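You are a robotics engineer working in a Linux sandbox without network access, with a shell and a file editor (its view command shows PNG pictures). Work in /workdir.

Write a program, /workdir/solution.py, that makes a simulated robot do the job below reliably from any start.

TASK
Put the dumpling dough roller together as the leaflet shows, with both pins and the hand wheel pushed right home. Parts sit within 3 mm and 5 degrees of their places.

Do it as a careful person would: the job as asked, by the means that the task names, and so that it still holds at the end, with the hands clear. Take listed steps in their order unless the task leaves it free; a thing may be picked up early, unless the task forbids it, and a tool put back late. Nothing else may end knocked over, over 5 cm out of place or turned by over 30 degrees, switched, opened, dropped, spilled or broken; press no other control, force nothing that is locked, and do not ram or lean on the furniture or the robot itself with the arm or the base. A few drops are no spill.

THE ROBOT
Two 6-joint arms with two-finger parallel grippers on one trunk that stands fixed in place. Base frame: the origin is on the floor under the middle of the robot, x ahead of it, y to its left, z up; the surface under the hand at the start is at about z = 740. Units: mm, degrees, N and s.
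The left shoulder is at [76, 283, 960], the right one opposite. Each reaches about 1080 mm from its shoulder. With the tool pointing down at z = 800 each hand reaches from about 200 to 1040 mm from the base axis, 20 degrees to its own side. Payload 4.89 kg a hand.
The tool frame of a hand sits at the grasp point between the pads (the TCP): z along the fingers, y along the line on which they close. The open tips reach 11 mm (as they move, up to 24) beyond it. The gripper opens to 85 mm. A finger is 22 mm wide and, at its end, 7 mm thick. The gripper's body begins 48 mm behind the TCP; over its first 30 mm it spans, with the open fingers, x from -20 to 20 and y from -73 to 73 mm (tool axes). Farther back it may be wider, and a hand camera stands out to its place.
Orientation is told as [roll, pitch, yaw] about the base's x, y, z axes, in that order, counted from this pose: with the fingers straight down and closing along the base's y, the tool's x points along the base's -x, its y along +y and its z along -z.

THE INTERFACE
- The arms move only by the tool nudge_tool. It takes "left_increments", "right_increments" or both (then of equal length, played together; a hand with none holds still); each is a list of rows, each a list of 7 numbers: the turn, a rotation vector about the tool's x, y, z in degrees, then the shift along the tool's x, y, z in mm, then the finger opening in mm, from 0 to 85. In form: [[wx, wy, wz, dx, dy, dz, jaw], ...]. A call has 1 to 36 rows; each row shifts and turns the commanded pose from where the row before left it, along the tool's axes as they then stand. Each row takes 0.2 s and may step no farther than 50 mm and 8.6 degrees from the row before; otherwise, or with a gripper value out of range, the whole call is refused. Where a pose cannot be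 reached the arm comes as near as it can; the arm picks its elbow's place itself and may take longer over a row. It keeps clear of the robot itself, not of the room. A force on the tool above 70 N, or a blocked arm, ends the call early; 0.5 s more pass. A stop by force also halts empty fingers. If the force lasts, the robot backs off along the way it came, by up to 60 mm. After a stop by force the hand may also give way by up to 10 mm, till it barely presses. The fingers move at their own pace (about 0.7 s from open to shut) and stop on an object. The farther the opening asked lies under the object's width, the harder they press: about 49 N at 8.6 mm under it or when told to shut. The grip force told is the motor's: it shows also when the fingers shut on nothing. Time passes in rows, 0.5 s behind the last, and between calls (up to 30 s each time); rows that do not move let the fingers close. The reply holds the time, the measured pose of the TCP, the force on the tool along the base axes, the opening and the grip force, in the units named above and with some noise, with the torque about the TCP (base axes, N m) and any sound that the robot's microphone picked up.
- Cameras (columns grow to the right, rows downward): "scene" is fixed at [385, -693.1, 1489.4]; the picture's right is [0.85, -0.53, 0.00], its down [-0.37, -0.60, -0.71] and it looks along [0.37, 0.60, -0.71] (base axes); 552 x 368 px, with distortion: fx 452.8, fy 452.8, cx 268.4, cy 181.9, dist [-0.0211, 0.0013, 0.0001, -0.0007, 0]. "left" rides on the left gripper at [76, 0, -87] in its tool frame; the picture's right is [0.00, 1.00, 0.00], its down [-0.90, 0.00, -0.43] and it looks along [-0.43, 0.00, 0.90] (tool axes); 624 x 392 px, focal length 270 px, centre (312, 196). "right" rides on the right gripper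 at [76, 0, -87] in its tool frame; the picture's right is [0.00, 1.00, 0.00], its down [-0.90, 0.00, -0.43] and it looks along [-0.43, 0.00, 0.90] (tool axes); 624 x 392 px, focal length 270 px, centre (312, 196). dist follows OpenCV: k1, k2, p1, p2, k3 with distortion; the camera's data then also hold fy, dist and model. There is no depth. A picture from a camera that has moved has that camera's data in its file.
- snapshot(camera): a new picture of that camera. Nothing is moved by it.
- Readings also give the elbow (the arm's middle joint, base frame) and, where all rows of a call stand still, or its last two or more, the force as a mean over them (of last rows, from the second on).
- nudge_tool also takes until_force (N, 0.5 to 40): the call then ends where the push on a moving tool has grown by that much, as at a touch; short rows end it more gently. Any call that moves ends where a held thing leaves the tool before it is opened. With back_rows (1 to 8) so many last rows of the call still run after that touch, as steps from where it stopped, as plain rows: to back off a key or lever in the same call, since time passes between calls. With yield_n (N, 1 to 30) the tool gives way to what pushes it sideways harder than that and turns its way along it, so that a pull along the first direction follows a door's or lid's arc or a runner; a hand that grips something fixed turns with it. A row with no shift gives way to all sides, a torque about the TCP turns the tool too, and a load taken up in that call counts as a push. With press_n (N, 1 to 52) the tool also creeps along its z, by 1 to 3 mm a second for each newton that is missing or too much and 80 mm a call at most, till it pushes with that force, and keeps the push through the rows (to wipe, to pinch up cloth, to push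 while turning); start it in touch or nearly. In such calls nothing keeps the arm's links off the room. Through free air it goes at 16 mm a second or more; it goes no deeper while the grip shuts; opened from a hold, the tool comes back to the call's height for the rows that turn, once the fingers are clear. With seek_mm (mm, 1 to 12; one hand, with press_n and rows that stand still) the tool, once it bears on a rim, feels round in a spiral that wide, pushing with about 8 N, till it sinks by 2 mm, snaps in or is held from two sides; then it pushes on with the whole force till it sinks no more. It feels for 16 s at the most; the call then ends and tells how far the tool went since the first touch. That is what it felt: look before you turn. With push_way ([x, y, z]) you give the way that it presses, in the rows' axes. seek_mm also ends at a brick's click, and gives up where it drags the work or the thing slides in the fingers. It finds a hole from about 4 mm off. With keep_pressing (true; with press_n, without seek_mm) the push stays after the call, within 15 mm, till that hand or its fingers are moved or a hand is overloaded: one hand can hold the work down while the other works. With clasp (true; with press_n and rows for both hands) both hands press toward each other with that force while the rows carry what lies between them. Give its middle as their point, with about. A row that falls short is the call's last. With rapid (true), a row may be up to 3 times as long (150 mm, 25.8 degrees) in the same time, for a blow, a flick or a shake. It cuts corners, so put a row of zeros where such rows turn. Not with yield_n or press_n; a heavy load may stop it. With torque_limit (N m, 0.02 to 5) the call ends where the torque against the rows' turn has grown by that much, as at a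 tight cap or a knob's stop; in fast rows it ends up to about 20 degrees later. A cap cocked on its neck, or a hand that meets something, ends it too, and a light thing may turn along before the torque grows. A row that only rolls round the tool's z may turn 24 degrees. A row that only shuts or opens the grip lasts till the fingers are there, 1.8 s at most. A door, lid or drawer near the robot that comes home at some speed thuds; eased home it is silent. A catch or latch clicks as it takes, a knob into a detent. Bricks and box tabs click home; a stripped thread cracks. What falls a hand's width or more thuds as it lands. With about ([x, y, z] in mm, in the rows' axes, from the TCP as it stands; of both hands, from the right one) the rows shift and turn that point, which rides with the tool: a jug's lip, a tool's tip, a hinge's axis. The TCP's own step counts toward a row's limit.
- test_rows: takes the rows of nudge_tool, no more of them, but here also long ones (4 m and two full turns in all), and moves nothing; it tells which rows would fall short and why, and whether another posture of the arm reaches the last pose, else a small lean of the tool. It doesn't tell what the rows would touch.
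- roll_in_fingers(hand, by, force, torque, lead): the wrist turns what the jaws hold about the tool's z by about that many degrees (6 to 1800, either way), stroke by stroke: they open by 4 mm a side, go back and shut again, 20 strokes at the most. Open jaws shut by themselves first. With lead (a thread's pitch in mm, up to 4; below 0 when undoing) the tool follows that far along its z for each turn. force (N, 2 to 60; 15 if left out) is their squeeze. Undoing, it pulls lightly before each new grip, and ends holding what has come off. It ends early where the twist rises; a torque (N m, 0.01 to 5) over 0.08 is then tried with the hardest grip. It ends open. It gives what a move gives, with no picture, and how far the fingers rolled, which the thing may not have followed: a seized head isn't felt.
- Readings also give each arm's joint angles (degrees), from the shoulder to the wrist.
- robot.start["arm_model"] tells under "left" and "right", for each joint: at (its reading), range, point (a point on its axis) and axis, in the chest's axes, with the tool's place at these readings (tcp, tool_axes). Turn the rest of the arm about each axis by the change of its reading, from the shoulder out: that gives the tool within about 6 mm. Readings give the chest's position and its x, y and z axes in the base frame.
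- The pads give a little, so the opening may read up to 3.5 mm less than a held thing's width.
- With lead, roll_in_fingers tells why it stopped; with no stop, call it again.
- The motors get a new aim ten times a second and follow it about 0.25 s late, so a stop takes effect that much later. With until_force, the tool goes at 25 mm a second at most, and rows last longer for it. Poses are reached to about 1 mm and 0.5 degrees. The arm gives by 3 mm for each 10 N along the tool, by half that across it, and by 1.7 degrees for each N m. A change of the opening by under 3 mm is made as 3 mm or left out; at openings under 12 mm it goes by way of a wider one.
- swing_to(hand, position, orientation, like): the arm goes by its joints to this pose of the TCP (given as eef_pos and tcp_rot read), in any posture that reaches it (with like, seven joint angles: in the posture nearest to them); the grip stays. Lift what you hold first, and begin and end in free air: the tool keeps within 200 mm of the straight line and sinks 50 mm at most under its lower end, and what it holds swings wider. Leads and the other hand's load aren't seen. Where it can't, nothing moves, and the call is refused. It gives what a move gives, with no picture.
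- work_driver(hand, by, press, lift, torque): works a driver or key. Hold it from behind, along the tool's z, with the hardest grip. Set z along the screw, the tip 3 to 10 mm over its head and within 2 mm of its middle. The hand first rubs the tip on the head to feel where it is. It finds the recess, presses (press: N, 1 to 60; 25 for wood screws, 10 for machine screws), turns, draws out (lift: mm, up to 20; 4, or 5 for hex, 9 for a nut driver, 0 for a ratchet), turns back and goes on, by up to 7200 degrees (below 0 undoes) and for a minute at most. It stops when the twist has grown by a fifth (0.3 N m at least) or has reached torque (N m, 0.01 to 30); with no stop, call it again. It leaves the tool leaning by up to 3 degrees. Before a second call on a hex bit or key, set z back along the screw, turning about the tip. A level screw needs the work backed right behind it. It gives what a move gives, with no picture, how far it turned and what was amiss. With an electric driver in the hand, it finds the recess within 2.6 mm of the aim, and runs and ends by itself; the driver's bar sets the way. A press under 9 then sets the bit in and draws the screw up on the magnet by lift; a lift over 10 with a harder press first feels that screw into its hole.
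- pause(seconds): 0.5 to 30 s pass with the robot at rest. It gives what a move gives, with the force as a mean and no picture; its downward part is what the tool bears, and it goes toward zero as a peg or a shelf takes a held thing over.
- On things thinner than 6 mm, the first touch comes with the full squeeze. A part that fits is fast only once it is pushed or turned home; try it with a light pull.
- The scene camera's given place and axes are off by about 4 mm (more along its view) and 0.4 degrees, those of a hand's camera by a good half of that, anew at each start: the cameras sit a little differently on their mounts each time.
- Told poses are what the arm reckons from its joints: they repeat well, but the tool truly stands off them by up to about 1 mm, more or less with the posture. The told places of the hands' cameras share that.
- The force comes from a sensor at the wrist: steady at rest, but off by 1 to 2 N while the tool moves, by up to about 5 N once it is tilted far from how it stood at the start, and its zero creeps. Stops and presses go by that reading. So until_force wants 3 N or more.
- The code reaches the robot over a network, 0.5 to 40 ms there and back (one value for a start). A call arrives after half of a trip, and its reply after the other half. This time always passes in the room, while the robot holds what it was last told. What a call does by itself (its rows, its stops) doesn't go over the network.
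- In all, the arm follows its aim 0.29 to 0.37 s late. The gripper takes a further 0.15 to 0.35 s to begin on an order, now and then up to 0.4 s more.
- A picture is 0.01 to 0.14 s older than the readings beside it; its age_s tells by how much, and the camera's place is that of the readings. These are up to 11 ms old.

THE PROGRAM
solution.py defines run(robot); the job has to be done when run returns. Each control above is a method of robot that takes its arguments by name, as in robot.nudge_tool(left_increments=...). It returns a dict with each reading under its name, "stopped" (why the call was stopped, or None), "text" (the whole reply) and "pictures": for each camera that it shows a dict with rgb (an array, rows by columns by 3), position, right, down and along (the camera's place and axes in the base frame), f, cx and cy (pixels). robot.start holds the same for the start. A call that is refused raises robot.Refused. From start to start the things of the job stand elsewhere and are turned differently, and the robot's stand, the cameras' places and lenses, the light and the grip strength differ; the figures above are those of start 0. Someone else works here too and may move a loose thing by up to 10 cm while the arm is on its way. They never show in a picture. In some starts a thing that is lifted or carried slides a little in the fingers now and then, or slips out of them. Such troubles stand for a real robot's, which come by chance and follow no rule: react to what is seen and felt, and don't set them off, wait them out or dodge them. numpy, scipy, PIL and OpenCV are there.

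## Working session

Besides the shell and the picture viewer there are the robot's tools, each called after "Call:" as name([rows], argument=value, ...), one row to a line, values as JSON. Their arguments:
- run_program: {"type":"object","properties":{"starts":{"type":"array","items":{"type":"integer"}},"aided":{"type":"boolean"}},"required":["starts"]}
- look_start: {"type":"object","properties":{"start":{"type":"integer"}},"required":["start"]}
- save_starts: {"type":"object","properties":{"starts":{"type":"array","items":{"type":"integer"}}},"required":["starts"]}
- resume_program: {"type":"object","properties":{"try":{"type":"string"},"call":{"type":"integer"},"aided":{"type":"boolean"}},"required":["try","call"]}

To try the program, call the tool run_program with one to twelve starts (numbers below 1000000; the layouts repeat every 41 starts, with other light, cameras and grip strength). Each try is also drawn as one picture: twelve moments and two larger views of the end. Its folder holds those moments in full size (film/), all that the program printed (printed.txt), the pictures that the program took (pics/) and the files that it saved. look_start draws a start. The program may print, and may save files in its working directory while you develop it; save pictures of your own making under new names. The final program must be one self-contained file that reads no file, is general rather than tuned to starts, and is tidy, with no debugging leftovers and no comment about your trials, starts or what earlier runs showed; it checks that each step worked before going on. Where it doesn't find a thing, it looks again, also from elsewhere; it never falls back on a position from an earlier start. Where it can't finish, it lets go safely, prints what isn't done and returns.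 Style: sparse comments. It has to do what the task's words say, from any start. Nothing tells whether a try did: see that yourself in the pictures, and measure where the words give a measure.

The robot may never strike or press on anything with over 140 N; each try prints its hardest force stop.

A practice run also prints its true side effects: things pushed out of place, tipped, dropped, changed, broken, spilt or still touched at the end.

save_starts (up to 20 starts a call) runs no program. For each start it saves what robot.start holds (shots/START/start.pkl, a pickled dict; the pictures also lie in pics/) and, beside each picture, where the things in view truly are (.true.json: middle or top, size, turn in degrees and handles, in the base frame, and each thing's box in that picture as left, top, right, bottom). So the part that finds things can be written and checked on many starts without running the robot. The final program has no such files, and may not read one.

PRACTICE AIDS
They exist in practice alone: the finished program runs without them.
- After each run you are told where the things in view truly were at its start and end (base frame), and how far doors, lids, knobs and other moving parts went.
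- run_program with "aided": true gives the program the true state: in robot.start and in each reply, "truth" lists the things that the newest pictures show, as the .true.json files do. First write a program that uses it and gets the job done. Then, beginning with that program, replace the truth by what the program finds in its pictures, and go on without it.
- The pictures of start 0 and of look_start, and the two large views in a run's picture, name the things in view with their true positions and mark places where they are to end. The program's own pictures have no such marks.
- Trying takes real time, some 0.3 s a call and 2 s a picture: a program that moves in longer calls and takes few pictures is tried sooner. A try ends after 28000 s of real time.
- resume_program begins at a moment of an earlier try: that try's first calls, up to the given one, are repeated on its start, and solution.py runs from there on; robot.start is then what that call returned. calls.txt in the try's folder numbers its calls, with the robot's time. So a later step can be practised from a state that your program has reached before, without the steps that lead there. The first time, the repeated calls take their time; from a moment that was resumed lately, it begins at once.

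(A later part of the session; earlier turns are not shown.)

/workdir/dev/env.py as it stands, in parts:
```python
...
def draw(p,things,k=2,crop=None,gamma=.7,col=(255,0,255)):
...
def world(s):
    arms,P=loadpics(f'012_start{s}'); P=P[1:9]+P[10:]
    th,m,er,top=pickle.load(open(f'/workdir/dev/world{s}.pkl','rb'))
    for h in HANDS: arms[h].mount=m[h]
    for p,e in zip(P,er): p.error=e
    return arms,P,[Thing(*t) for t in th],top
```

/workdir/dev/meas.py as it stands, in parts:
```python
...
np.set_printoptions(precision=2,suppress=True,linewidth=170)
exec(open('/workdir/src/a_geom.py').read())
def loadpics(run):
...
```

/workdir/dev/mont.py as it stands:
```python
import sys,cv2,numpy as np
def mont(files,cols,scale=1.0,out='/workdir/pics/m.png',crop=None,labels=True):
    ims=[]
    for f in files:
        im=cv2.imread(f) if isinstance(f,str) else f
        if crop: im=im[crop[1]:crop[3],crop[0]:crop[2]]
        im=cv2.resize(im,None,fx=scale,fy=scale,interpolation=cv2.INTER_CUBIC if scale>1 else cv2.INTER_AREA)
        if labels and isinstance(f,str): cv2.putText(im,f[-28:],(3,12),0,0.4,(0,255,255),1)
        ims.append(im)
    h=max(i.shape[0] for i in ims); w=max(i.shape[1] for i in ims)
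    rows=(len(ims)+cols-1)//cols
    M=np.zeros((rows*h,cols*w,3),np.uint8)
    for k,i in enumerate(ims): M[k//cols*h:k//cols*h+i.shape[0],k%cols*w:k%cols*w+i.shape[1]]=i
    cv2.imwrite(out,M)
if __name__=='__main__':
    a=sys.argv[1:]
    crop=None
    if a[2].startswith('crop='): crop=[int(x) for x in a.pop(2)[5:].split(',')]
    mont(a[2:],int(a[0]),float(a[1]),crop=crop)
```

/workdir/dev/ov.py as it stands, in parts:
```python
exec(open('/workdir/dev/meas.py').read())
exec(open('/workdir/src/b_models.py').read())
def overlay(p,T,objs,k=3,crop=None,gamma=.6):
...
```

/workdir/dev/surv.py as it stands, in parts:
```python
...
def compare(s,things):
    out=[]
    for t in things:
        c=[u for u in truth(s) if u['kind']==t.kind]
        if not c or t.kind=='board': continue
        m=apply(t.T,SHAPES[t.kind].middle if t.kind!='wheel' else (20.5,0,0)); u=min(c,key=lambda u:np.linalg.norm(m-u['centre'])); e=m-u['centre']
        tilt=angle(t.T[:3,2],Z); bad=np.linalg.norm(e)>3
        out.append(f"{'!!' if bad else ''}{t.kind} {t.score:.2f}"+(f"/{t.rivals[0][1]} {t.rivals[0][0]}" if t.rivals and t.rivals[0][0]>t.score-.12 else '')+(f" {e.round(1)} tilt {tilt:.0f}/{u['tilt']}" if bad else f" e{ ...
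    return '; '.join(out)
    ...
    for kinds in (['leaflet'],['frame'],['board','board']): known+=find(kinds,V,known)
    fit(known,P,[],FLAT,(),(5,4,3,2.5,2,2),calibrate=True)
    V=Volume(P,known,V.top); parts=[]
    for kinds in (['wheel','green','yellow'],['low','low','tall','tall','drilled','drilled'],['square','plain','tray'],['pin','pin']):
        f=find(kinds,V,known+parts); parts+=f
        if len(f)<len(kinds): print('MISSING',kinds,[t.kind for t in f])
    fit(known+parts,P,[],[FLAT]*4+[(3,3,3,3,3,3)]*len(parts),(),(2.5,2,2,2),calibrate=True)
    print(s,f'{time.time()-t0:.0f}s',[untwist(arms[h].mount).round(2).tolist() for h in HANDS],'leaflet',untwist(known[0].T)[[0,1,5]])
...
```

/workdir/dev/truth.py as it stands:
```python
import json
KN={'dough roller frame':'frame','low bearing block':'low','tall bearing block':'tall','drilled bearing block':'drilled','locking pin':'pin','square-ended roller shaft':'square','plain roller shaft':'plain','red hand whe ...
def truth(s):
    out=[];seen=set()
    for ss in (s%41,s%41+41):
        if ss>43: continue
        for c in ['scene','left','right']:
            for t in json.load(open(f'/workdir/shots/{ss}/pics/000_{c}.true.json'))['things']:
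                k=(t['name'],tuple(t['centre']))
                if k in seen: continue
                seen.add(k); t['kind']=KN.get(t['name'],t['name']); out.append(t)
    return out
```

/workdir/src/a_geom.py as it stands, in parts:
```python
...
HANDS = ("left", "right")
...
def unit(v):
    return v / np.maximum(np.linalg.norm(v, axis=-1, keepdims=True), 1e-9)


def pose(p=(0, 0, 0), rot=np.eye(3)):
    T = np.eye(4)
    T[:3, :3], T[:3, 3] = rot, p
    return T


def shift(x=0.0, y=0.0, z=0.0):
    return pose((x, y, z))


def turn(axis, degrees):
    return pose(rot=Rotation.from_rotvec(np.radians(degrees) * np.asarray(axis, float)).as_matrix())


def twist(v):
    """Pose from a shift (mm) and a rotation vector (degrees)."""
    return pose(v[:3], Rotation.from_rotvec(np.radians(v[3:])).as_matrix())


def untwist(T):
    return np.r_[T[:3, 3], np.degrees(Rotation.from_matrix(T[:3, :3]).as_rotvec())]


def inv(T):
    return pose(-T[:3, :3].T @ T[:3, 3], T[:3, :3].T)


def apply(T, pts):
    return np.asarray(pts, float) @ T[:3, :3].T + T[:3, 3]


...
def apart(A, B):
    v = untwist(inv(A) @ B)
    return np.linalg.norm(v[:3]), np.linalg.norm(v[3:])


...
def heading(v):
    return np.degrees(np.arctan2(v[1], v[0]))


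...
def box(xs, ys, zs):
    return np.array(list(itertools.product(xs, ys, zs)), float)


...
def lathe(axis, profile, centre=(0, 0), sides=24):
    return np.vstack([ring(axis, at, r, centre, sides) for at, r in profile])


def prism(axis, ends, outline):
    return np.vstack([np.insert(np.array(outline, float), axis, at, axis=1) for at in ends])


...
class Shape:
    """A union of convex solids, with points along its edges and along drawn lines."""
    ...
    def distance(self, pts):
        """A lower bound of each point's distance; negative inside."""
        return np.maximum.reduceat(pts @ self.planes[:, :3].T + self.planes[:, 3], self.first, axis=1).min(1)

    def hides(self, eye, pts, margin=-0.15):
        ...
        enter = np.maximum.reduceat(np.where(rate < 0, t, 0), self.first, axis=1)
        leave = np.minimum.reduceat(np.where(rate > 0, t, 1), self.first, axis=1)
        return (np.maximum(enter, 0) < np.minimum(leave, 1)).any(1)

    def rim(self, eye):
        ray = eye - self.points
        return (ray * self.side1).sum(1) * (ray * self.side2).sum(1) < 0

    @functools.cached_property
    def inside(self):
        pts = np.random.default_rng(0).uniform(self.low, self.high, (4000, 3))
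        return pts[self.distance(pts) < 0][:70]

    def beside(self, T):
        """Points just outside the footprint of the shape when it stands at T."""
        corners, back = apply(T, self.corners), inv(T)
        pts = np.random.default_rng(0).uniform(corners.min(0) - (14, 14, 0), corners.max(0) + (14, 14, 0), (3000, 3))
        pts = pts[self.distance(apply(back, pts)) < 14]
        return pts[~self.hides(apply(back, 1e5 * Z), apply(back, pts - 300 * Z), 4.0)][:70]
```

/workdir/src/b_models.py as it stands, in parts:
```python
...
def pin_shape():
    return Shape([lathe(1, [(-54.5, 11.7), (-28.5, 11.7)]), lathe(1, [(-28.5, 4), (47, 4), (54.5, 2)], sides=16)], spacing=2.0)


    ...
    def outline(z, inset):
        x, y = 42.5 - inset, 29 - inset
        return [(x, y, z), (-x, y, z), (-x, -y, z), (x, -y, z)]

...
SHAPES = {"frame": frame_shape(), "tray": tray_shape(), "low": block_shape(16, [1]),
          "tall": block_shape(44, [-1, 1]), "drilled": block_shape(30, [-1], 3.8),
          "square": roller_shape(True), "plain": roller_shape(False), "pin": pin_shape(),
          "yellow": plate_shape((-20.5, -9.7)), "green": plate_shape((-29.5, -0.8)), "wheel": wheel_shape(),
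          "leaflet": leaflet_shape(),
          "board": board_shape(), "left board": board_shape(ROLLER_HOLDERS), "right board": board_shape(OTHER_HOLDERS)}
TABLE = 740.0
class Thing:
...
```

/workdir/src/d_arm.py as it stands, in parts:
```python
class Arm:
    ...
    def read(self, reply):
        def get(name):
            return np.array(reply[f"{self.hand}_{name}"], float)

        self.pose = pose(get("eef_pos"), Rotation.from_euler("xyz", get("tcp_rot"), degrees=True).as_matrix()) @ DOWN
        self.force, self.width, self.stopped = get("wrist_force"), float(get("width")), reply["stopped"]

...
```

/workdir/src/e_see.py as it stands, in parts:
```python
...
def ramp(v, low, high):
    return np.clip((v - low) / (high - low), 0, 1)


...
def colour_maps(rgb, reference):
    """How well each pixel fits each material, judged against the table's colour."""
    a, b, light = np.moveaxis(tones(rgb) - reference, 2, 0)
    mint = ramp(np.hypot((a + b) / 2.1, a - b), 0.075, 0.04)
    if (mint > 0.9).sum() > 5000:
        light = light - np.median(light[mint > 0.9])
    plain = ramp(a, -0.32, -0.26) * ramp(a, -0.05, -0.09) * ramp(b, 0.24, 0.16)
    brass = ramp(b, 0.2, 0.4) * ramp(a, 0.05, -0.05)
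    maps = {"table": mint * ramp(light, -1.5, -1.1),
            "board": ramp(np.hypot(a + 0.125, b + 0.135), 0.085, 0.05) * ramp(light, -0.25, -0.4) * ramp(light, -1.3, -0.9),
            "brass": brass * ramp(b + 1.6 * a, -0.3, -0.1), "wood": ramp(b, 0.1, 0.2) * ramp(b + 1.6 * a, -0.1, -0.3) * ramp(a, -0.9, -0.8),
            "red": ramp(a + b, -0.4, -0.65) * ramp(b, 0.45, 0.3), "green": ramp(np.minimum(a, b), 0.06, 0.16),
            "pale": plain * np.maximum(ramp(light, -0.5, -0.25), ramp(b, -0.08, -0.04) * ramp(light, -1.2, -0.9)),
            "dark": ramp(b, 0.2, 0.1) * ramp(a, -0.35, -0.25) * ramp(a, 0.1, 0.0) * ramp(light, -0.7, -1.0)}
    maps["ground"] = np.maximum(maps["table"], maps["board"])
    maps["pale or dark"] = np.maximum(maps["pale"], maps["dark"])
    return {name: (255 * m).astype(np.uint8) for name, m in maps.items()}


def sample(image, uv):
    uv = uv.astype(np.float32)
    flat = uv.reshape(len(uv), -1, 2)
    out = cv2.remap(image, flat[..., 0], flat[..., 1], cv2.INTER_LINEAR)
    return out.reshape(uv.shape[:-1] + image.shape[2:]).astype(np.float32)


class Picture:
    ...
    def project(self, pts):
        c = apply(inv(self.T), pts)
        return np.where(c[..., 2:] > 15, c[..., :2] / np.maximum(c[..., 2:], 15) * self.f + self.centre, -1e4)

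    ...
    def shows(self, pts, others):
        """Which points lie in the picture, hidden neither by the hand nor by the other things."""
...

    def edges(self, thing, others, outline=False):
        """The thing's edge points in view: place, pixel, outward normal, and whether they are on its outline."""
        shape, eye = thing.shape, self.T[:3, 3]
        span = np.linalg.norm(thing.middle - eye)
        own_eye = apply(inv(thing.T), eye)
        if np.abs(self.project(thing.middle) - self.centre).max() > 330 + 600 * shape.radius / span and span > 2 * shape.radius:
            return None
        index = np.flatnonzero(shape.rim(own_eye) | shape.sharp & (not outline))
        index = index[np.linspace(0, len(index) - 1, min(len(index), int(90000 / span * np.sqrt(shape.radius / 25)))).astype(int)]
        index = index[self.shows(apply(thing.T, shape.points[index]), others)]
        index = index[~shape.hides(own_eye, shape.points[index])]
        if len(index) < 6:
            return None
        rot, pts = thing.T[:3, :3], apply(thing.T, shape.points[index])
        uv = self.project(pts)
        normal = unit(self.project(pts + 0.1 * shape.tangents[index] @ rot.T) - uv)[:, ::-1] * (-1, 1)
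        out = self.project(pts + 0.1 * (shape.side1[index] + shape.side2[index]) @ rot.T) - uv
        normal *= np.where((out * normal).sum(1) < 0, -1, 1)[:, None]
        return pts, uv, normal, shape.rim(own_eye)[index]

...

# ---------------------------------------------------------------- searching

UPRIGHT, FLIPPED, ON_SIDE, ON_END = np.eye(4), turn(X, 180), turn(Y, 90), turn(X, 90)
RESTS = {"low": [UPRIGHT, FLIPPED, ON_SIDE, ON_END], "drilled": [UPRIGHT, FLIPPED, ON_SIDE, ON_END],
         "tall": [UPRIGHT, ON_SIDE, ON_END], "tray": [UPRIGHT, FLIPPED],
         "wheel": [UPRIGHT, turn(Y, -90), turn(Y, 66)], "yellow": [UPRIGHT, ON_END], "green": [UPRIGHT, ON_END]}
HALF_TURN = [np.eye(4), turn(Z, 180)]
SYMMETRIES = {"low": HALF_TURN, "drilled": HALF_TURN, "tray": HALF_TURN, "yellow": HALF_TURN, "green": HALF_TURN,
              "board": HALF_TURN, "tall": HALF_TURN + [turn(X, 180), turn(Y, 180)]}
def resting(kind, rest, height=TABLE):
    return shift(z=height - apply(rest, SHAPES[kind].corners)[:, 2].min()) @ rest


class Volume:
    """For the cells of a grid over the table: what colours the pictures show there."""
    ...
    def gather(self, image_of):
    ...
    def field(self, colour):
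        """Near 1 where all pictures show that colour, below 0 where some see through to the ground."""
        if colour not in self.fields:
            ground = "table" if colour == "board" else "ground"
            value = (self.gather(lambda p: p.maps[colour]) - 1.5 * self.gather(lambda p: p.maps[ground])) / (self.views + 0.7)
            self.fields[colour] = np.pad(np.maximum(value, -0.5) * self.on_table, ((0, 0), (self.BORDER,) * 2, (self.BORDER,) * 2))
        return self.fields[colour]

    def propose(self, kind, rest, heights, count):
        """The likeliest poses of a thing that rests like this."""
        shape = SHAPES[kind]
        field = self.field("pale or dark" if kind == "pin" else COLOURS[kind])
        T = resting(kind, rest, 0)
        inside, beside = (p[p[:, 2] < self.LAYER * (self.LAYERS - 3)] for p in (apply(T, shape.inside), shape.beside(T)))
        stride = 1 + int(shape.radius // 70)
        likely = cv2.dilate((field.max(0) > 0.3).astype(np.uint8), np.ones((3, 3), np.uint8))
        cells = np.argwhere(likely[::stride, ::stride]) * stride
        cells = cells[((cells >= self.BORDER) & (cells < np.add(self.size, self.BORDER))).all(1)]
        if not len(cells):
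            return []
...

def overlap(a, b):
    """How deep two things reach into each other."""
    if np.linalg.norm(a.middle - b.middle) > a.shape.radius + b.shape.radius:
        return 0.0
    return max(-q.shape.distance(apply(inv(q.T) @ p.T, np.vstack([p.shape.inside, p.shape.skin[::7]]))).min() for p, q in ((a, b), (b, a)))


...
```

View /workdir/pics/m.png

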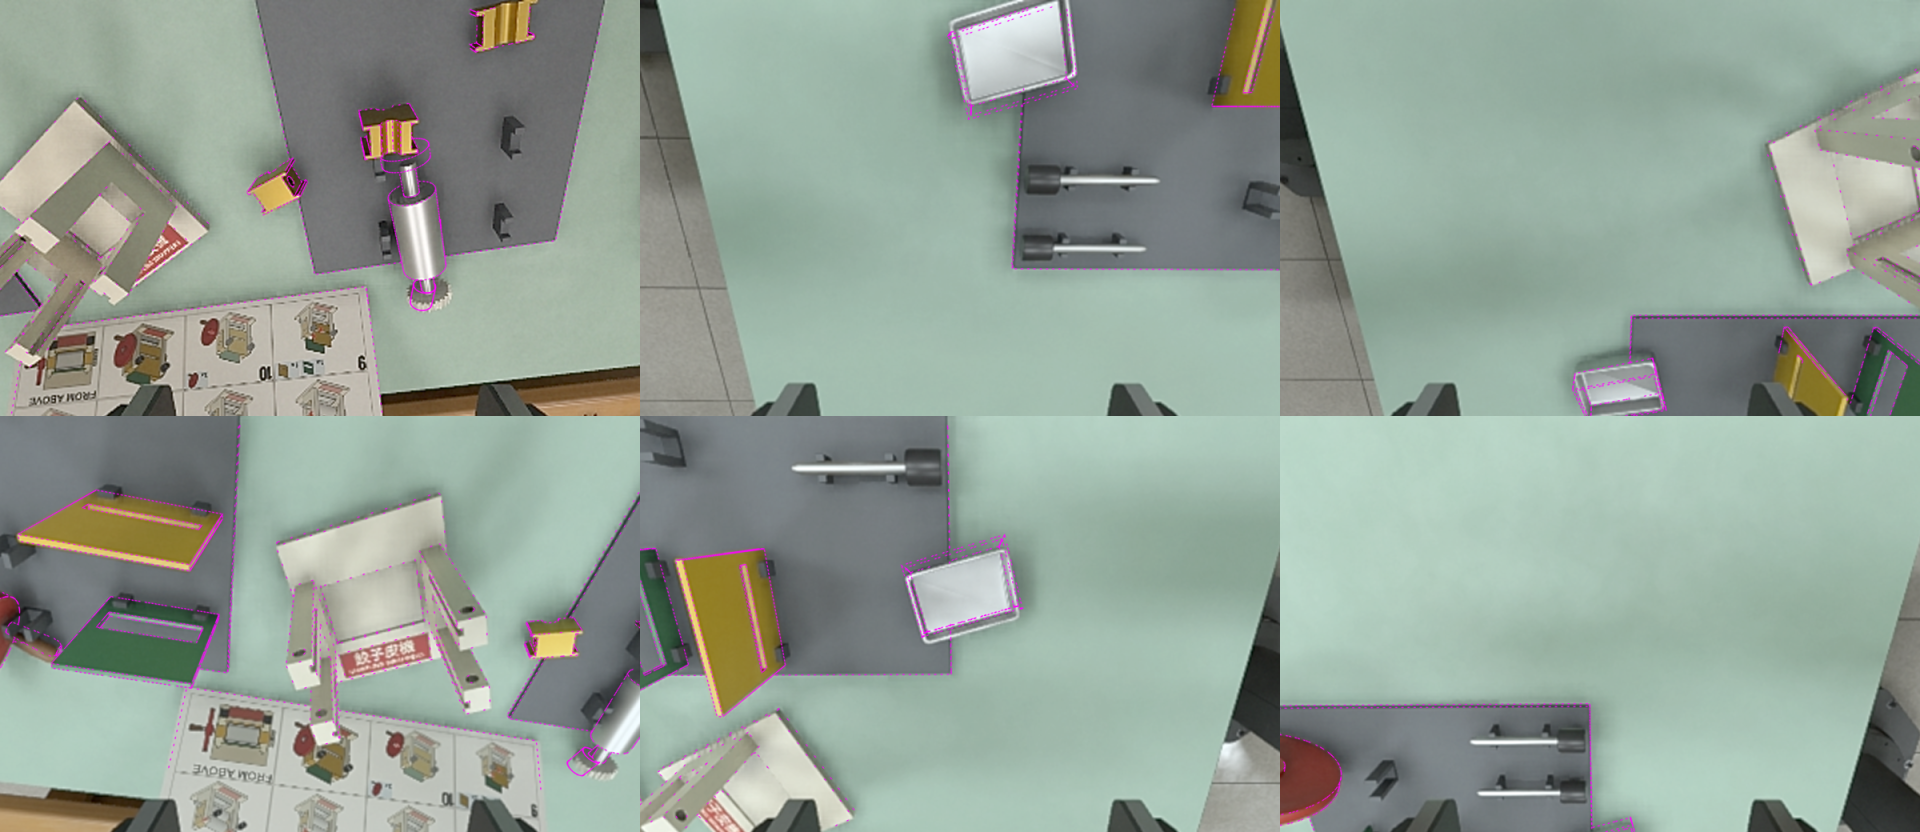

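```bash
cd /workdir; python3 - <<'E'
s=open('/workdir/src/e_see.py').read()
a=s.index('    def edges(self, thing'); b=s.index('# ---------------------------------------------------------------- searching')
s=s[:a]+'''    def edges(self, thing, others, most=400):
        """The thing's edge points in view: place, pixel, outward normal, and whether they are on its outline."""
        shape, eye = thing.shape, self.T[:3, 3]
        span = np.linalg.norm(thing.middle - eye)
        own_eye = apply(inv(thing.T), eye)
        if np.abs(self.project(thing.middle) - self.centre).max() > 330 + 600 * shape.radius / span and span > 2 * shape.radius:
            return None
        rim = shape.rim(own_eye)
        index = np.flatnonzero(rim | shape.sharp)
        count = int(most * 220 / span * np.sqrt(shape.radius / 25))
        index = index[np.linspace(0, len(index) - 1, min(len(index), count)).astype(int)]
        index = index[self.shows(apply(thing.T, shape.points[index]), others)]
        index = index[~shape.hides(own_eye, shape.points[index])]
        if len(index) < 6:
            return None
        rot, pts = thing.T[:3, :3], apply(thing.T, shape.points[index])
        uv = self.project(pts)
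        normal = unit(self.project(pts + 0.1 * shape.tangents[index] @ rot.T) - uv)[:, ::-1] * (-1, 1)
        out = self.project(pts + 0.1 * (shape.side1[index] + shape.side2[index]) @ rot.T) - uv
        normal *= np.where((out * normal).sum(1) < 0, -1, 1)[:, None]
        return pts, uv, normal, rim[index]

    def leverage(self, pts, normal, axes):
        """Pixels that each point moves along its normal per mm and degree of a twist in these axes."""
        c = apply(inv(self.T), pts)
        pull = np.c_[normal, -(normal * c[:, :2]).sum(1) / c[:, 2]] * self.f / c[:, 2:]
        pull = pull @ self.T[:3, :3].T @ axes[:3, :3]
        return np.c_[pull, np.radians(np.cross(apply(inv(axes), pts), pull))]

    def contrast(self, uv, normal, steps):
        """The strength of picture edges at these steps along the normals, and how squarely they cross."""
        at = uv[:, None] + steps[:, None] * normal[:, None]
        gx, gy = (sample(s, at) for s in self.slopes)
        nx, ny = normal[:, 0, None, None], normal[:, 1, None, None]
        across, along = np.linalg.norm(gx * nx + gy * ny, axis=2), np.linalg.norm(gy * nx - gx * ny, axis=2)
        return across, ramp(across / (along + 1e-3), 1.2, 2.5)

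    def border(self, uv, normal, steps, colour):
        """Near 1 where the colour ends at these steps along the normals."""
        inner, outer = (sample(self.maps[colour], uv[:, None] + (steps + s)[:, None] * normal[:, None]) for s in (-1.8, 2.2))
        return (inner - outer) / 255

    def offsets(self, uv, normal, reach):
        """Where the nearest edge lies along each normal, and how sure that is."""
        steps = np.arange(-reach - 0.5, reach + 0.6, 0.5)
        strength, square = self.contrast(uv, normal, steps)
        left, mid, right = strength[:, :-2], strength[:, 1:-1], strength[:, 2:]
        merit = (mid >= left) * (mid > right) * mid * square[:, 1:-1] * np.exp(-1.4 * (steps[1:-1] / reach) ** 2)
        best = np.arange(len(uv)), merit.argmax(1)
        bend = np.minimum(left[best] - 2 * mid[best] + right[best], -1e-6)
        found = steps[1:-1][best[1]] + np.clip(0.25 * (left[best] - right[best]) / bend, -0.5, 0.5)
        return found, ramp(mid[best], 3, 12) * square[:, 1:-1][best] * (merit[best] > 0)


# ---------------------------------------------------------------- fitting models to pictures

COLOURS = {"frame": "pale", "leaflet": "pale", "board": "board", "left board": "board", "right board": "board",
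           "tray": "pale", "square": "pale", "plain": "pale", "pin": "pale", "low": "brass", "tall": "brass",
           "drilled": "brass", "yellow": "brass", "green": "green", "wheel": "red"}
MARKS = {"frame": (box((-41, 41), (-68, -62, -56, -50, -46), [11.2]), "red"),
         "pin": (box([0], (-50, -45, -40, -35), [0]), "dark"), "wheel": (box((25, 32, 39, 46), [0], [-43]), "wood")}
FREE, FLAT = (4, 4, 4, 6, 6, 8), (5, 5, 0.05, 0.01, 0.01, 3)


def search(thing, pictures, others, spread, axes=None):
    """Tries many small moves of the thing at once and takes the one that suits edges and colour best."""
    axes = pose(thing.middle) if axes is None else axes
    steps, tables, levers = np.arange(-24.0, 25), [], []
    for picture in pictures:
        seen = picture.edges(thing, others, 250)
        if seen is not None:
            pts, uv, normal, rim = seen
            pitch = np.clip(170 / np.linalg.norm(thing.middle - picture.T[:3, 3]), 0.7, 1.2)
            strength, square = picture.contrast(uv, normal, steps * pitch)
            tables.append(ramp(strength, 3, 16) * square + rim[:, None] * picture.border(uv, normal, steps * pitch, COLOURS[thing.kind]))
            levers.append(picture.leverage(pts, normal, axes) * spread / pitch)
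    if not tables:
        return
    table, lever = np.vstack(tables), np.vstack(levers).astype(np.float32)
    table[:, [0, -1]] = 0
    rng, rows = np.random.default_rng(0), np.arange(len(table)) * len(steps)
    moves = np.vstack([np.zeros(6), rng.normal(size=(400, 6))])
    for blur, width in ((2.0, 0.45), (1.5, 0.3), (1.0, 0.2), (0.7, 0.12), (0.5, 0.07), (0.4, 0)):
        cells = np.clip(moves.astype(np.float32) @ lever.T + 24.5, 0, 48).astype(np.int32) + rows
        merit = ndimage.gaussian_filter1d(table, blur, axis=1).ravel()[cells].mean(1) - 0.002 * (moves ** 2).sum(1)
        moves = moves[np.argsort(-merit)[:12]]
        moves = np.vstack([moves, np.repeat(moves, 20, axis=0) + width * rng.normal(size=(240, 6))])
    thing.T = axes @ twist(moves[0] * spread) @ inv(axes) @ thing.T


def fit(things, pictures, others=(), spread=FREE, reaches=(3, 2.5, 2, 2), axes=None, calibrate=False):
    """Moves the things until their edges match the pictures; with `calibrate` the cameras are adjusted too.

    `spread` is how far each may be off (mm, degrees) in `axes`, `reaches` are the search widths in pixels.
    """
    arms = list(dict.fromkeys(p.arm for p in pictures)) if calibrate else []
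    pivots = [pose(t.middle) if axes is None else axes for t in things]
    starts = [inv(pivot) @ t.T for pivot, t in zip(pivots, things)]
    spreads = list(np.broadcast_to(spread, (len(things), 6)))
    if calibrate:
        spreads += [(3, 3, 5, 0.3, 0.3, 0.3)] * len(arms) + [(0.4, 0.4, 0.4, 0.05, 0.05, 0.05)] * len(pictures)
    stiff = 1 / np.concatenate(spreads) ** 2
    state = np.zeros((len(spreads), 6))
    if calibrate:
        state[len(things):] = [untwist(a.mount) for a in arms] + [untwist(p.error) for p in pictures]
    for reach in reaches:
        H, g = np.diag(stiff), -stiff * state.ravel()
        for (i, thing), (j, picture) in itertools.product(enumerate(things), enumerate(pictures)):
            seen = picture.edges(thing, [t for t in (*things, *others) if t is not thing])
            if seen is None:
                continue
            pts, uv, normal, _ = seen
            off, sure = picture.offsets(uv, normal, reach)
            weight = sure / (1 + (off / max(reach / 3, 0.6)) ** 2) ** 1.5
            J, blocks = picture.leverage(pts, normal, pivots[i] @ pose(state[i, :3])), [i]
            if calibrate:
                J = np.c_[J, np.tile(-picture.leverage(pts, normal, picture.T), 2)]
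                blocks += [len(things) + arms.index(picture.arm), len(things) + len(arms) + j]
            cells = (6 * np.array(blocks)[:, None] + np.arange(6)).ravel()
            H[np.ix_(cells, cells)] += J.T @ (J * weight[:, None])
            g[cells] += J.T @ (weight * off)
        for row, change in zip(state, np.linalg.solve(H, g).reshape(-1, 6)):
            row[:] = np.r_[row[:3] + change[:3], untwist(twist(change) @ twist(row))[3:]]
        for thing, pivot, start, row in zip(things, pivots, starts, state):
            thing.T = pivot @ twist(row) @ start
        for arm, row in zip(arms, state[len(things):]):
            arm.mount = twist(row)
        for picture, row in zip(pictures, state[len(things) + len(arms):]):
            picture.error = twist(row)


def judge(thing, pictures, others=()):
    """How well the pictures bear the thing out, from 0 to about 1."""
    others = [t for t in others if t is not thing]
    colour, sums = COLOURS[thing.kind], np.zeros((4, 2))
    marks, paint = MARKS.get(thing.kind, (np.zeros((0, 3)), None))
    for picture in pictures:
        seen = picture.edges(thing, others)
        if seen is None:
            continue
        _, uv, normal, rim = seen
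        strength, square = picture.contrast(uv, normal, np.array([-0.5, 0, 0.5]))
        sums[0] += (ramp(strength, 3, 12) * square).max(1).sum(), len(uv)
        sums[1] += picture.border(uv, normal, np.zeros(1), colour)[rim].sum(), rim.sum()
        pts = apply(thing.T, thing.shape.inside)
        uv = picture.project(pts[picture.shows(pts, others)])
        if len(uv):
            sums[2] += (sample(picture.maps[colour], uv) - sample(picture.maps["table"], uv)).sum() / 255, len(uv)
        pts = apply(thing.T, marks)
        uv = picture.project(pts[picture.shows(pts + 20 * unit(picture.T[:3, 3] - pts), others + [thing])])
        if len(uv):
            sums[3] += (sample(picture.maps[paint], uv) / 255 - 0.35).sum(), len(uv)
    thing.parts = sums[:, 0] / (sums[:, 1] + (10, 5, 3, 2))
    return float(thing.parts @ (0.5, 0.35, 0.2, 0.25))


'''+s[b:]
s=s.replace('turn(Y, 66)','turn(Y, 114)')
s=s.replace('''    maps["pale or dark"] = np.maximum(maps["pale"], maps["dark"])
''','''    maps["thin"] = cv2.dilate(maps["pale"], np.ones((3, 3)))
''')
s=s.replace('''            ground = "table" if colour == "board" else "ground"
            value = (self.gather(lambda p: p.maps[colour]) - 1.5 * self.gather(lambda p: p.maps[ground])) / (self.views + 0.7)
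''','''            ground = "table" if colour == "board" else "ground"
            value = self.gather(lambda p: p.maps[colour]) - 1.2 * self.gather(lambda p: cv2.subtract(p.maps[ground], p.maps[colour]))
            value /= self.views + 0.7
''').replace('"pale or dark" if kind','"thin" if kind')
a=s.index('def overlap(a, b)')
s=s[:a]+'''def gap(a, b):
    """The distance between two things; below 0 by how deep they reach into each other."""
    least = np.linalg.norm(a.middle - b.middle) - a.shape.radius - b.shape.radius
    if least > 0:
        return least + 20
    return min(q.shape.distance(apply(inv(q.T) @ p.T, p.shape.sparse)).min() for p, q in ((a, b), (b, a)))


def clashes(a, b):
    return gap(a, b) < -4 or COLOURS[a.kind] == COLOURS[b.kind] and np.linalg.norm(a.middle - b.middle) < 18


def best_views(thing, pictures, others, count):
    probes = apply(thing.T, thing.shape.inside[:25])
    worth = np.array([p.shows(probes, others).mean() / np.linalg.norm(p.T[:3, 3] - thing.middle) for p in pictures])
    return [pictures[k] for k in np.argsort(-worth)[:count] if worth[k] > 0.2 * worth.max()]


def settle(thing, pictures, others, rounds=2):
    """Fits a thing from a rough pose and scores it; it has to rest on something."""
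    others = [t for t in others if t is not thing]
    large = thing.shape.radius > 110
    views = best_views(thing, pictures, others, 9 if large else 5)
    spread = np.array(FLAT if large else FREE) * np.repeat((1, min(1, (40 / thing.shape.radius) ** 0.5)), 3)
    for _ in range(rounds):
        search(thing, views, others, spread)
    fit([thing], views, others, spread, (2.5, 2, 2))
    room = min([apply(thing.T, thing.shape.corners)[:, 2].min() - TABLE] + [gap(thing, t) for t in others])
    odd = thing.kind in ("low", "drilled", "tray") and thing.T[2, 2] < -0.7 or thing.kind in BLOCKS and abs(thing.T[2, 1]) > 0.7
    thing.score = judge(thing, views, others) - 0.025 * max(abs(room) - 2, 0) - 0.04 * odd
    return thing.score


def look_alikes(thing):
    """Other kinds and poses that the thing's pictures could be mistaken for."""
    kind, T = thing.kind, thing.T
    if kind in ("square", "plain"):
        return [(k, T @ turn(Z, a) @ turn(X, roll)) for k, roll in (("plain", 0), ("square", 0), ("square", 45)) for a in (0, 180)]
    if kind == "pin":
        return [(kind, T @ shift(y=y) @ turn(Z, a)) for y, a in ((-7, 0), (7, 0), (26, 180), (0, 180))]
    if kind == "wheel":
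        return [(kind, T @ shift(x=1.5) @ turn(Z, a) @ shift(x=-1.5) @ turn(X, roll)) for a in (0, 180) for roll in range(0, 360, 30)]
    if kind in BLOCKS:
        bottom = apply(T, thing.shape.corners)[:, 2].min()
        yaw = heading(T[:2, 1] if abs(T[2, 1]) < 0.7 else T[:2, 2]) - 90
        base = shift(*T[:2, 3]) @ turn(Z, yaw)
        flat = [(k, base @ turn(Z, a) @ resting(k, rest, bottom)) for k in BLOCKS for rest in RESTS[k]
                for a in ((0, 90, 180, 270) if rest is ON_SIDE and abs(T[2, 0]) > 0.7 else (0,))]
        return [(kind, T @ turn(X, 180))] + [(kind, pose(thing.middle) @ turn(base[:3, :3] @ axis, a) @ pose(-thing.middle) @ T)
                                             for axis in (X, Y) for a in (-14, 14)] + flat
    return [(kind, T @ turn(Z, 180))] if kind == "frame" else [(kind, T @ shift(x, y)) for x, y in ((5, 0), (-5, 0), (0, 5), (0, -5))]


def polish(thing, pictures, others, kinds):
    """The best of a thing and its look-alikes of the given kinds."""
    others = [t for t in others if t is not thing]
    views = best_views(thing, pictures, others, 5)
    tries = [Thing(kind, T) for kind, T in look_alikes(thing) if kind in kinds]
    tries = sorted(tries, key=lambda t: -judge(t, views, others))[:8]
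    for other in tries:
        settle(other, pictures, others, 1)
    best = max([thing] + tries, key=lambda t: t.score - 0.01 * (t is not thing))
    best.rivals = sorted([(round(t.score, 2), t.kind) for t in [thing] + tries if t is not best and (t.kind != best.kind or min(apart(t.T @ S, best.T)[1] for S in SYMMETRIES.get(t.kind, [np.eye(4)])) > 50)])[::-1][:3]
    return best


def find(kinds, volume, known, least=0.42):
    """The things of these kinds that best explain the pictures, as far as they are found."""
    tries = []
    for kind in dict.fromkeys(kinds):
        heights = (0,) if SHAPES[kind].radius > 110 else (0, 7, 15) if kind in ("square", "plain", "pin") else (0, 7)
        count = 3 + 2 * len(kinds) if kind == "pin" else 2 + len(kinds)
        tries += [Thing(kind, T) for rest in RESTS.get(kind, [UPRIGHT]) for _, T in volume.propose(kind, rest, heights, count)]
    for thing in tries:
        settle(thing, volume.pictures, known, 1)
    left, found = list(kinds), []
    while left and tries:
        best = max(tries, key=lambda t: t.score)
        tries.remove(best)
        if best.score < least - 0.15:
            break
        best = polish(best, volume.pictures, known + found, left)
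        if best.score < least:
            continue
        found.append(best)
        left.remove(best.kind)
        tries = [t for t in tries if t.kind in left and not clashes(t, best)]
        for thing in tries:
            if thing.score > 0.25 and gap(thing, best) < 25:
                settle(thing, volume.pictures, known + found, 1)
    return found
'''
s=s.replace('''UPRIGHT, FLIPPED,''','''BLOCKS = ("low", "tall", "drilled")
UPRIGHT, FLIPPED,''',1)
open('/workdir/src/e_see.py','w').write(s)
s=open('/workdir/src/a_geom.py').read()
s=s.replace('''    def beside(self, T):''','''    @functools.cached_property
    def sparse(self):
        return np.vstack([self.inside[:30], self.skin[::len(self.skin) // 250 + 1]])

    def beside(self, T):''')
open('/workdir/src/a_geom.py','w').write(s)
s=open('/workdir/src/b_models.py').read()
s=s.replace('''    return Shape([lathe(1, [(-54.5, 11.7), (-28.5, 11.7)]), lathe(1, [(-28.5, 4), (47, 4), (54.5, 2)], sides=16)], spacing=2.0)
''','''    shape = Shape([lathe(1, [(-54.5, 11.7), (-28.5, 11.7)]), lathe(1, [(-28.5, 4), (47, 4), (54.5, 2)], sides=16)], spacing=2.0)
    shape.inside = box([0], np.arange(-25, 52, 2), [0])
    return shape
''')
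open('/workdir/src/b_models.py','w').write(s)
s=open('/workdir/dev/surv.py').read()
s=s.replace("FLAT,(),(5,4,3,2.5,2,2),calibrate=True)","FLAT,(6,5,4,3,2.5,2,2),calibrate=True)\n    known[2:]=[Thing(h+' board',shift(*b.T[:2,3],TABLE)@turn(Z,(heading(b.T[:2,0]))%180-180)) for h,b in zip(HANDS,sorted(known[2:],key=lambda b:-b.T[1,3]))]").replace("len(parts),(),(","len(parts),(").replace("or t.kind=='board'","or 'board' in t.kind")
s=s.replace("f=find(kinds,V,known+parts)","f=find(kinds,V if 'pin' not in kinds else Volume(P,known+parts,V.top),known+parts)")
open('/workdir/dev/surv.py','w').write(s)
E
cat > dev/both.sh <<'E'
(python3 dev/surv.py 0 1 2 9 > /tmp/a.txt 2>&1 &  python3 dev/surv.py 12 13 21 35 > /tmp/b.txt 2>&1; wait); cat /tmp/a.txt /tmp/b.txt
E
sh dev/both.sh
```

```text
0 29s [[0.4, 0.85, -2.6, -0.02, -0.09, -0.19], [-0.43, 3.55, -1.08, -0.04, 0.1, -0.11]] leaflet [983.54  49.17 -90.78]
   frame 0.79 e1.0; wheel 0.99 e1.2; yellow 0.93 e1.7; green 0.89 e1.4; drilled 0.76 e1.4; drilled 0.74 e0.6; low 0.73/low 0.7 e1.3; tall 0.68 e1.3; low 0.64/low 0.63 e1.2; tall 0.67 e1.0; square 0.71/plain 0.68 e1.0; tray 0.66 e1.0; plain 0.65 e1.5; pin 0.79 e1.6; pin 0.74 e1.6
1 26s [[1.3, -0.49, -0.76, 0.06, -0.01, 0.04], [-2.07, 2.78, -0.44, 0.0, 0.11, 0.3]] leaflet [924.76  45.17 -90.53]
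   frame 0.83 e0.7; wheel 1.05 e0.3; yellow 0.94 e0.9; green 0.87 e1.3; drilled 0.82 e0.8; low 0.74/low 0.71 e1.1; drilled 0.74 e1.3; low 0.73/low 0.71 e0.9; tall 0.72 e1.0; tall 0.71/tall 0.65 e1.1; square 0.73/plain 0.7 e1.1; plain 0.67 e1.2; tray 0.58 e1.0; pin 0.74 e1.6; !!pin 0.44/pin 0.32 [ 467.4 -278.    -9.3] tilt 7/6
2 30s [[0.46, 0.3, -0.45, -0.06, 0.44, -0.1], [0.46, 1.9, -2.75, 0.05, -0.26, -0.22]] leaflet [1024.91   76.5   -88.4 ]
   frame 0.69 e1.6; yellow 0.92 e1.4; green 0.88 e1.9; wheel 1.02/wheel 0.94 e2.5; drilled 0.76 e1.0; drilled 0.73 e1.8; low 0.73/low 0.68 e1.1; tall 0.73 e1.3; low 0.69/low 0.69 e1.5; tall 0.70 e1.4; square 0.72/plain 0.71 e1.4; plain 0.68 e1.6; tray 0.66 e1.2; pin 0.79 e1.2; pin 0.77 e1.6
9 30s [[0.02, 0.09, 0.55, 0.04, 0.01, 0.09], [2.83, -0.07, 2.67, -0.18, -0.09, 0.18]] leaflet [1028.85   92.69  -89.13]
   frame 0.80 e1.1; yellow 0.92 e1.5; green 0.87 e1.6; wheel 0.93 e2.6; drilled 0.82 e1.2; drilled 0.79 e1.2; tall 0.75 e1.4; low 0.75/low 0.71 e1.6; low 0.72/low 0.7 e1.4; tall 0.69 e1.4; square 0.77/square 0.74 e1.4; plain 0.70 e1.3; tray 0.65 e2.2; pin 0.84 e2.9; pin 0.77 e2.7
12 27s [[-1.43, 1.98, -1.71, 0.18, -0.05, 0.14], [-0.78, 1.38, 1.62, -0.22, 0.23, -0.28]] leaflet [ 927.28 -114.3   -91.97]
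   frame 0.77 e0.4; yellow 0.89 e1.0; wheel 0.80 e0.5; green 0.81 e0.3; drilled 0.77 e0.9; drilled 0.76 e1.0; low 0.76/low 0.74 e1.5; tall 0.73 e1.2; tall 0.72 e1.1; low 0.72/low 0.71 e1.4; tray 0.74 e1.0; square 0.70/plain 0.68 e1.1; plain 0.68 e1.0; pin 0.78 e1.4; pin 0.78 e2.8
13 27s [[-1.1, -0.03, -4.38, 0.16, -0.08, -0.0], [-1.33, -1.28, -8.54, -0.01, 0.01, -0.04]] leaflet [1130.18  -51.46  -90.7 ]
   frame 0.68 e0.8; green 0.93 e1.4; yellow 0.92 e1.0; wheel 0.86/wheel 0.77 e1.4; drilled 0.83 e1.0; drilled 0.79 e0.8; tall 0.76 e0.4; low 0.75/low 0.74 e0.8; low 0.74/low 0.7 e0.9; tall 0.74 e1.0; square 0.72/plain 0.69 e0.4; tray 0.70 e1.6; !!plain 0.53/plain 0.41 [28.7  2.6  0.5] tilt 1/0; pin 0.80 e1.7; pin 0.78 e1.9
21 33s [[0.39, 0.71, -0.75, 0.1, -0.29, 0.22], [-1.58, 2.36, 2.72, -0.01, -0.15, -0.05]] leaflet [1031.04  -33.58  -90.08]
   frame 0.69 e0.5; yellow 0.92 e0.5; green 0.93 e0.7; wheel 0.84/wheel 0.77 e0.7; drilled 0.85 e0.8; drilled 0.83 e0.6; low 0.78/low 0.78 e0.2; tall 0.76 e0.5; low 0.74/low 0.73 e0.5; tall 0.74 e0.7; tray 0.72 e1.1; square 0.73/plain 0.7 e0.7; plain 0.72 e1.2; pin 0.82 e1.6; pin 0.80 e1.4
35 30s [[0.16, -0.2, -0.96, -0.15, 0.29, -0.02], [0.43, -1.26, 0.97, -0.1, 0.22, -0.16]] leaflet [1110.43 -226.22  -87.04]
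   frame 0.79 e1.1; green 0.92 e1.9; yellow 0.92 e1.9; wheel 0.73 e1.0; tall 0.80 e1.7; low 0.78/low 0.77 e1.5; drilled 0.77 e1.1; tall 0.75 e1.0; drilled 0.78 e1.2; low 0.72/low 0.71 e1.4; tray 0.73 e0.8; square 0.65/plain 0.63 e1.6; plain 0.68 e1.2; pin 0.82 e2.9; !!pin 0.76 [-2.1 -0.4  2.2] tilt 11/0
```

```bash
cd /workdir; cat > /tmp/t.py <<'E'
exec(open('/workdir/dev/env.py').read())
ims=[]
def around(P,T,at,n=3,w=60):
    probe=Thing('low',pose(at)); out=[]
    for p in best_views(probe,P,[],n):
        u=np.clip(p.project(np.array(at,float)),w,(624-w,392-w)).astype(int); c=(u[0]-w,u[1]-w,u[0]+w,u[1]+w)
        out.append(draw(p,T,3,c))
    return out
arms,P,T,top=world(1); ims+=around(P,T,(561,-372,756),5)
arms,P,T,top=world(13); ims+=around(P,T,(966,217,768),5)
arms,P,T,top=world(35); ims+=[cv2.resize(draw(P[j],T,1),(360,226)) for j in (5,10,12,13,15)]
mont(ims,5,1)
E
python3 /tmp/t.py; sed -n '/^def around/,/return out/p' /tmp/t.py >> dev/env.py
```

```text
(no output)
```

View /workdir/pics/m.png

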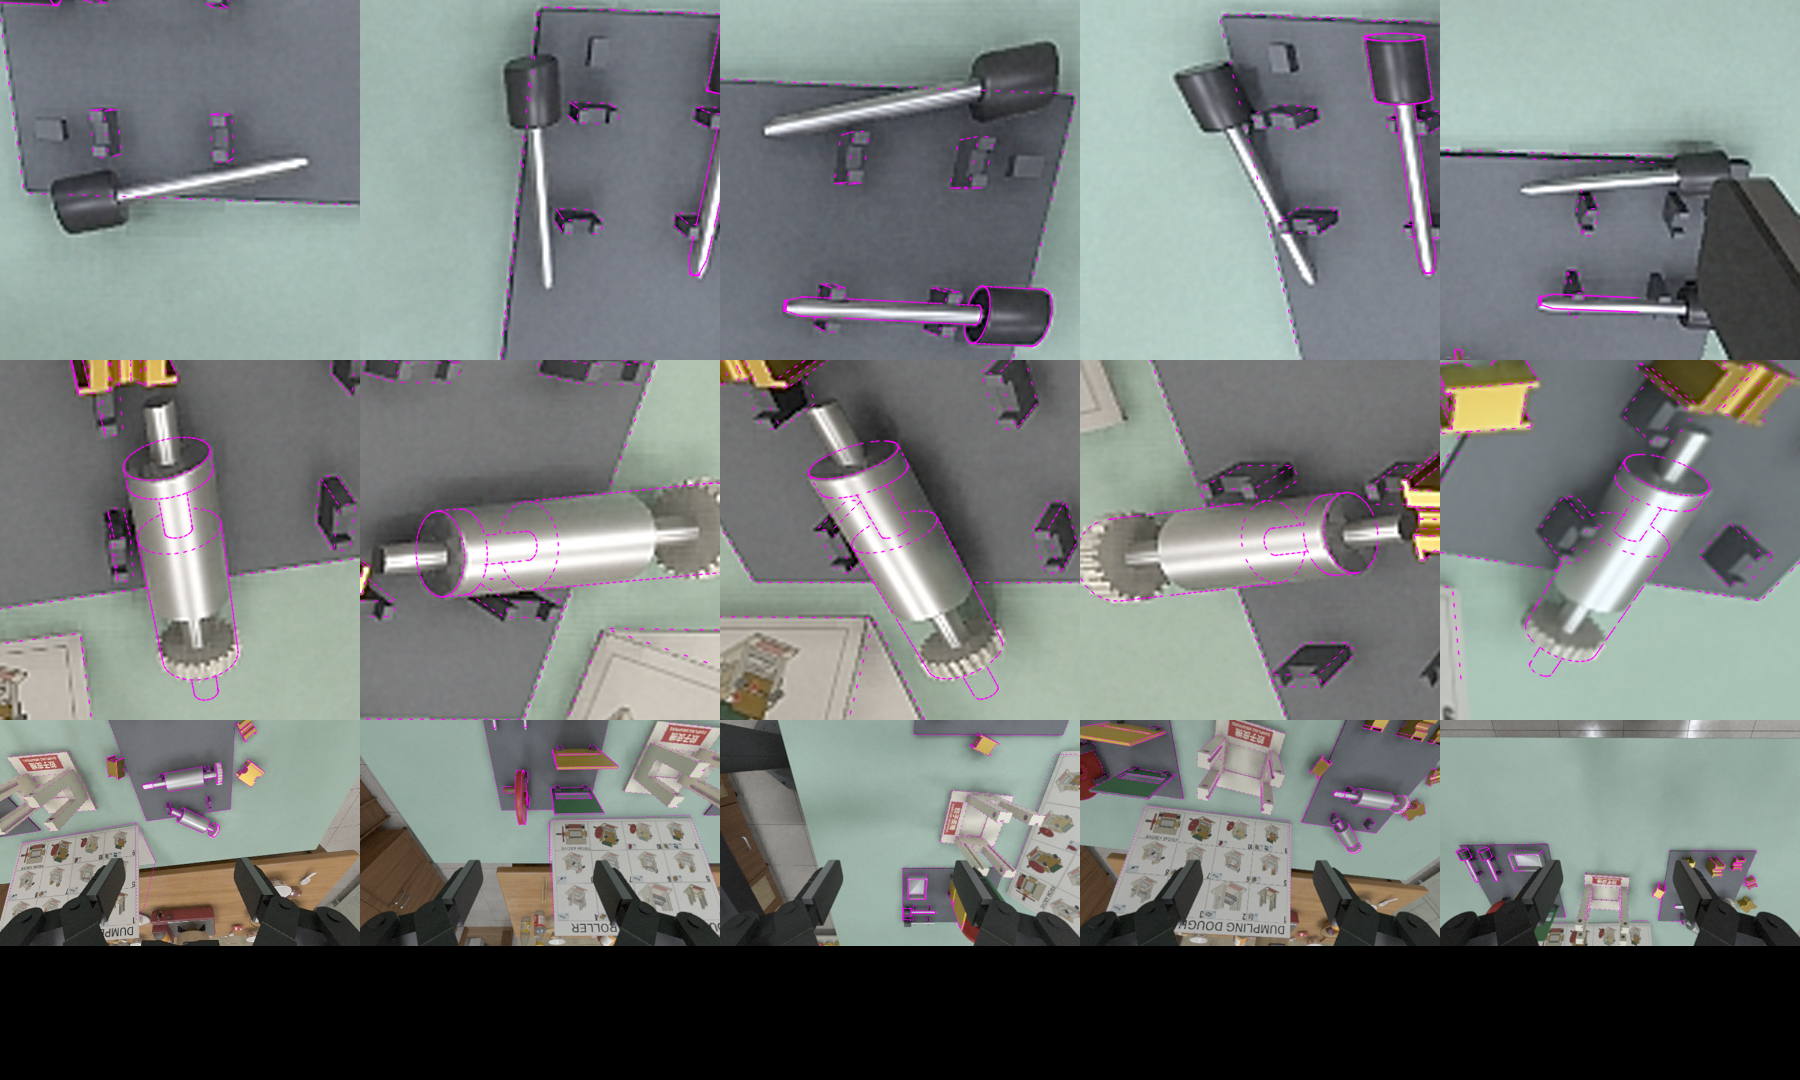

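```bash
cd /workdir; cat > /tmp/t.py <<'E'
exec(open('/workdir/dev/env.py').read())
from scipy.optimize import minimize
W=[world(s) for s in (0,2,13)]
def f(x):
    SHAPES['leaflet']=Shape([prism(0,(-x[0],x[0]),[(-96,0),(x[1],x[2]),(x[3],0)])],spacing=8.0); tot=0
    for arms,P,T,top in W:
        t=Thing('leaflet',T[0].T); v=best_views(t,P,T[1:2],7); fit([t],v,T[1:2],FLAT,(4,2.5)); judge(t,v,T[1:2]); tot+=t.parts[0]+t.parts[1]*.3
    return -tot/3
x=np.array([210,51,265,97.]); b=f(x); print(b)
for st in (4,2,2,1):
    for i in range(4):
        for sg in (1,-1):
            while True:
                y=x.copy(); y[i]+=sg*st; c=f(y)
                if c<b: x,b=y,c
                else: break
    print(x,b)
E
python3 /tmp/t.py
```

```text
-1.0546958476266421
[210.  51. 265.  93.] -1.0555739840621756
[210.  51. 267.  93.] -1.068402661114428
[210.  49. 267.  93.] -1.0684534398109262
[210.  50. 268.  92.] -1.072218590870374
```

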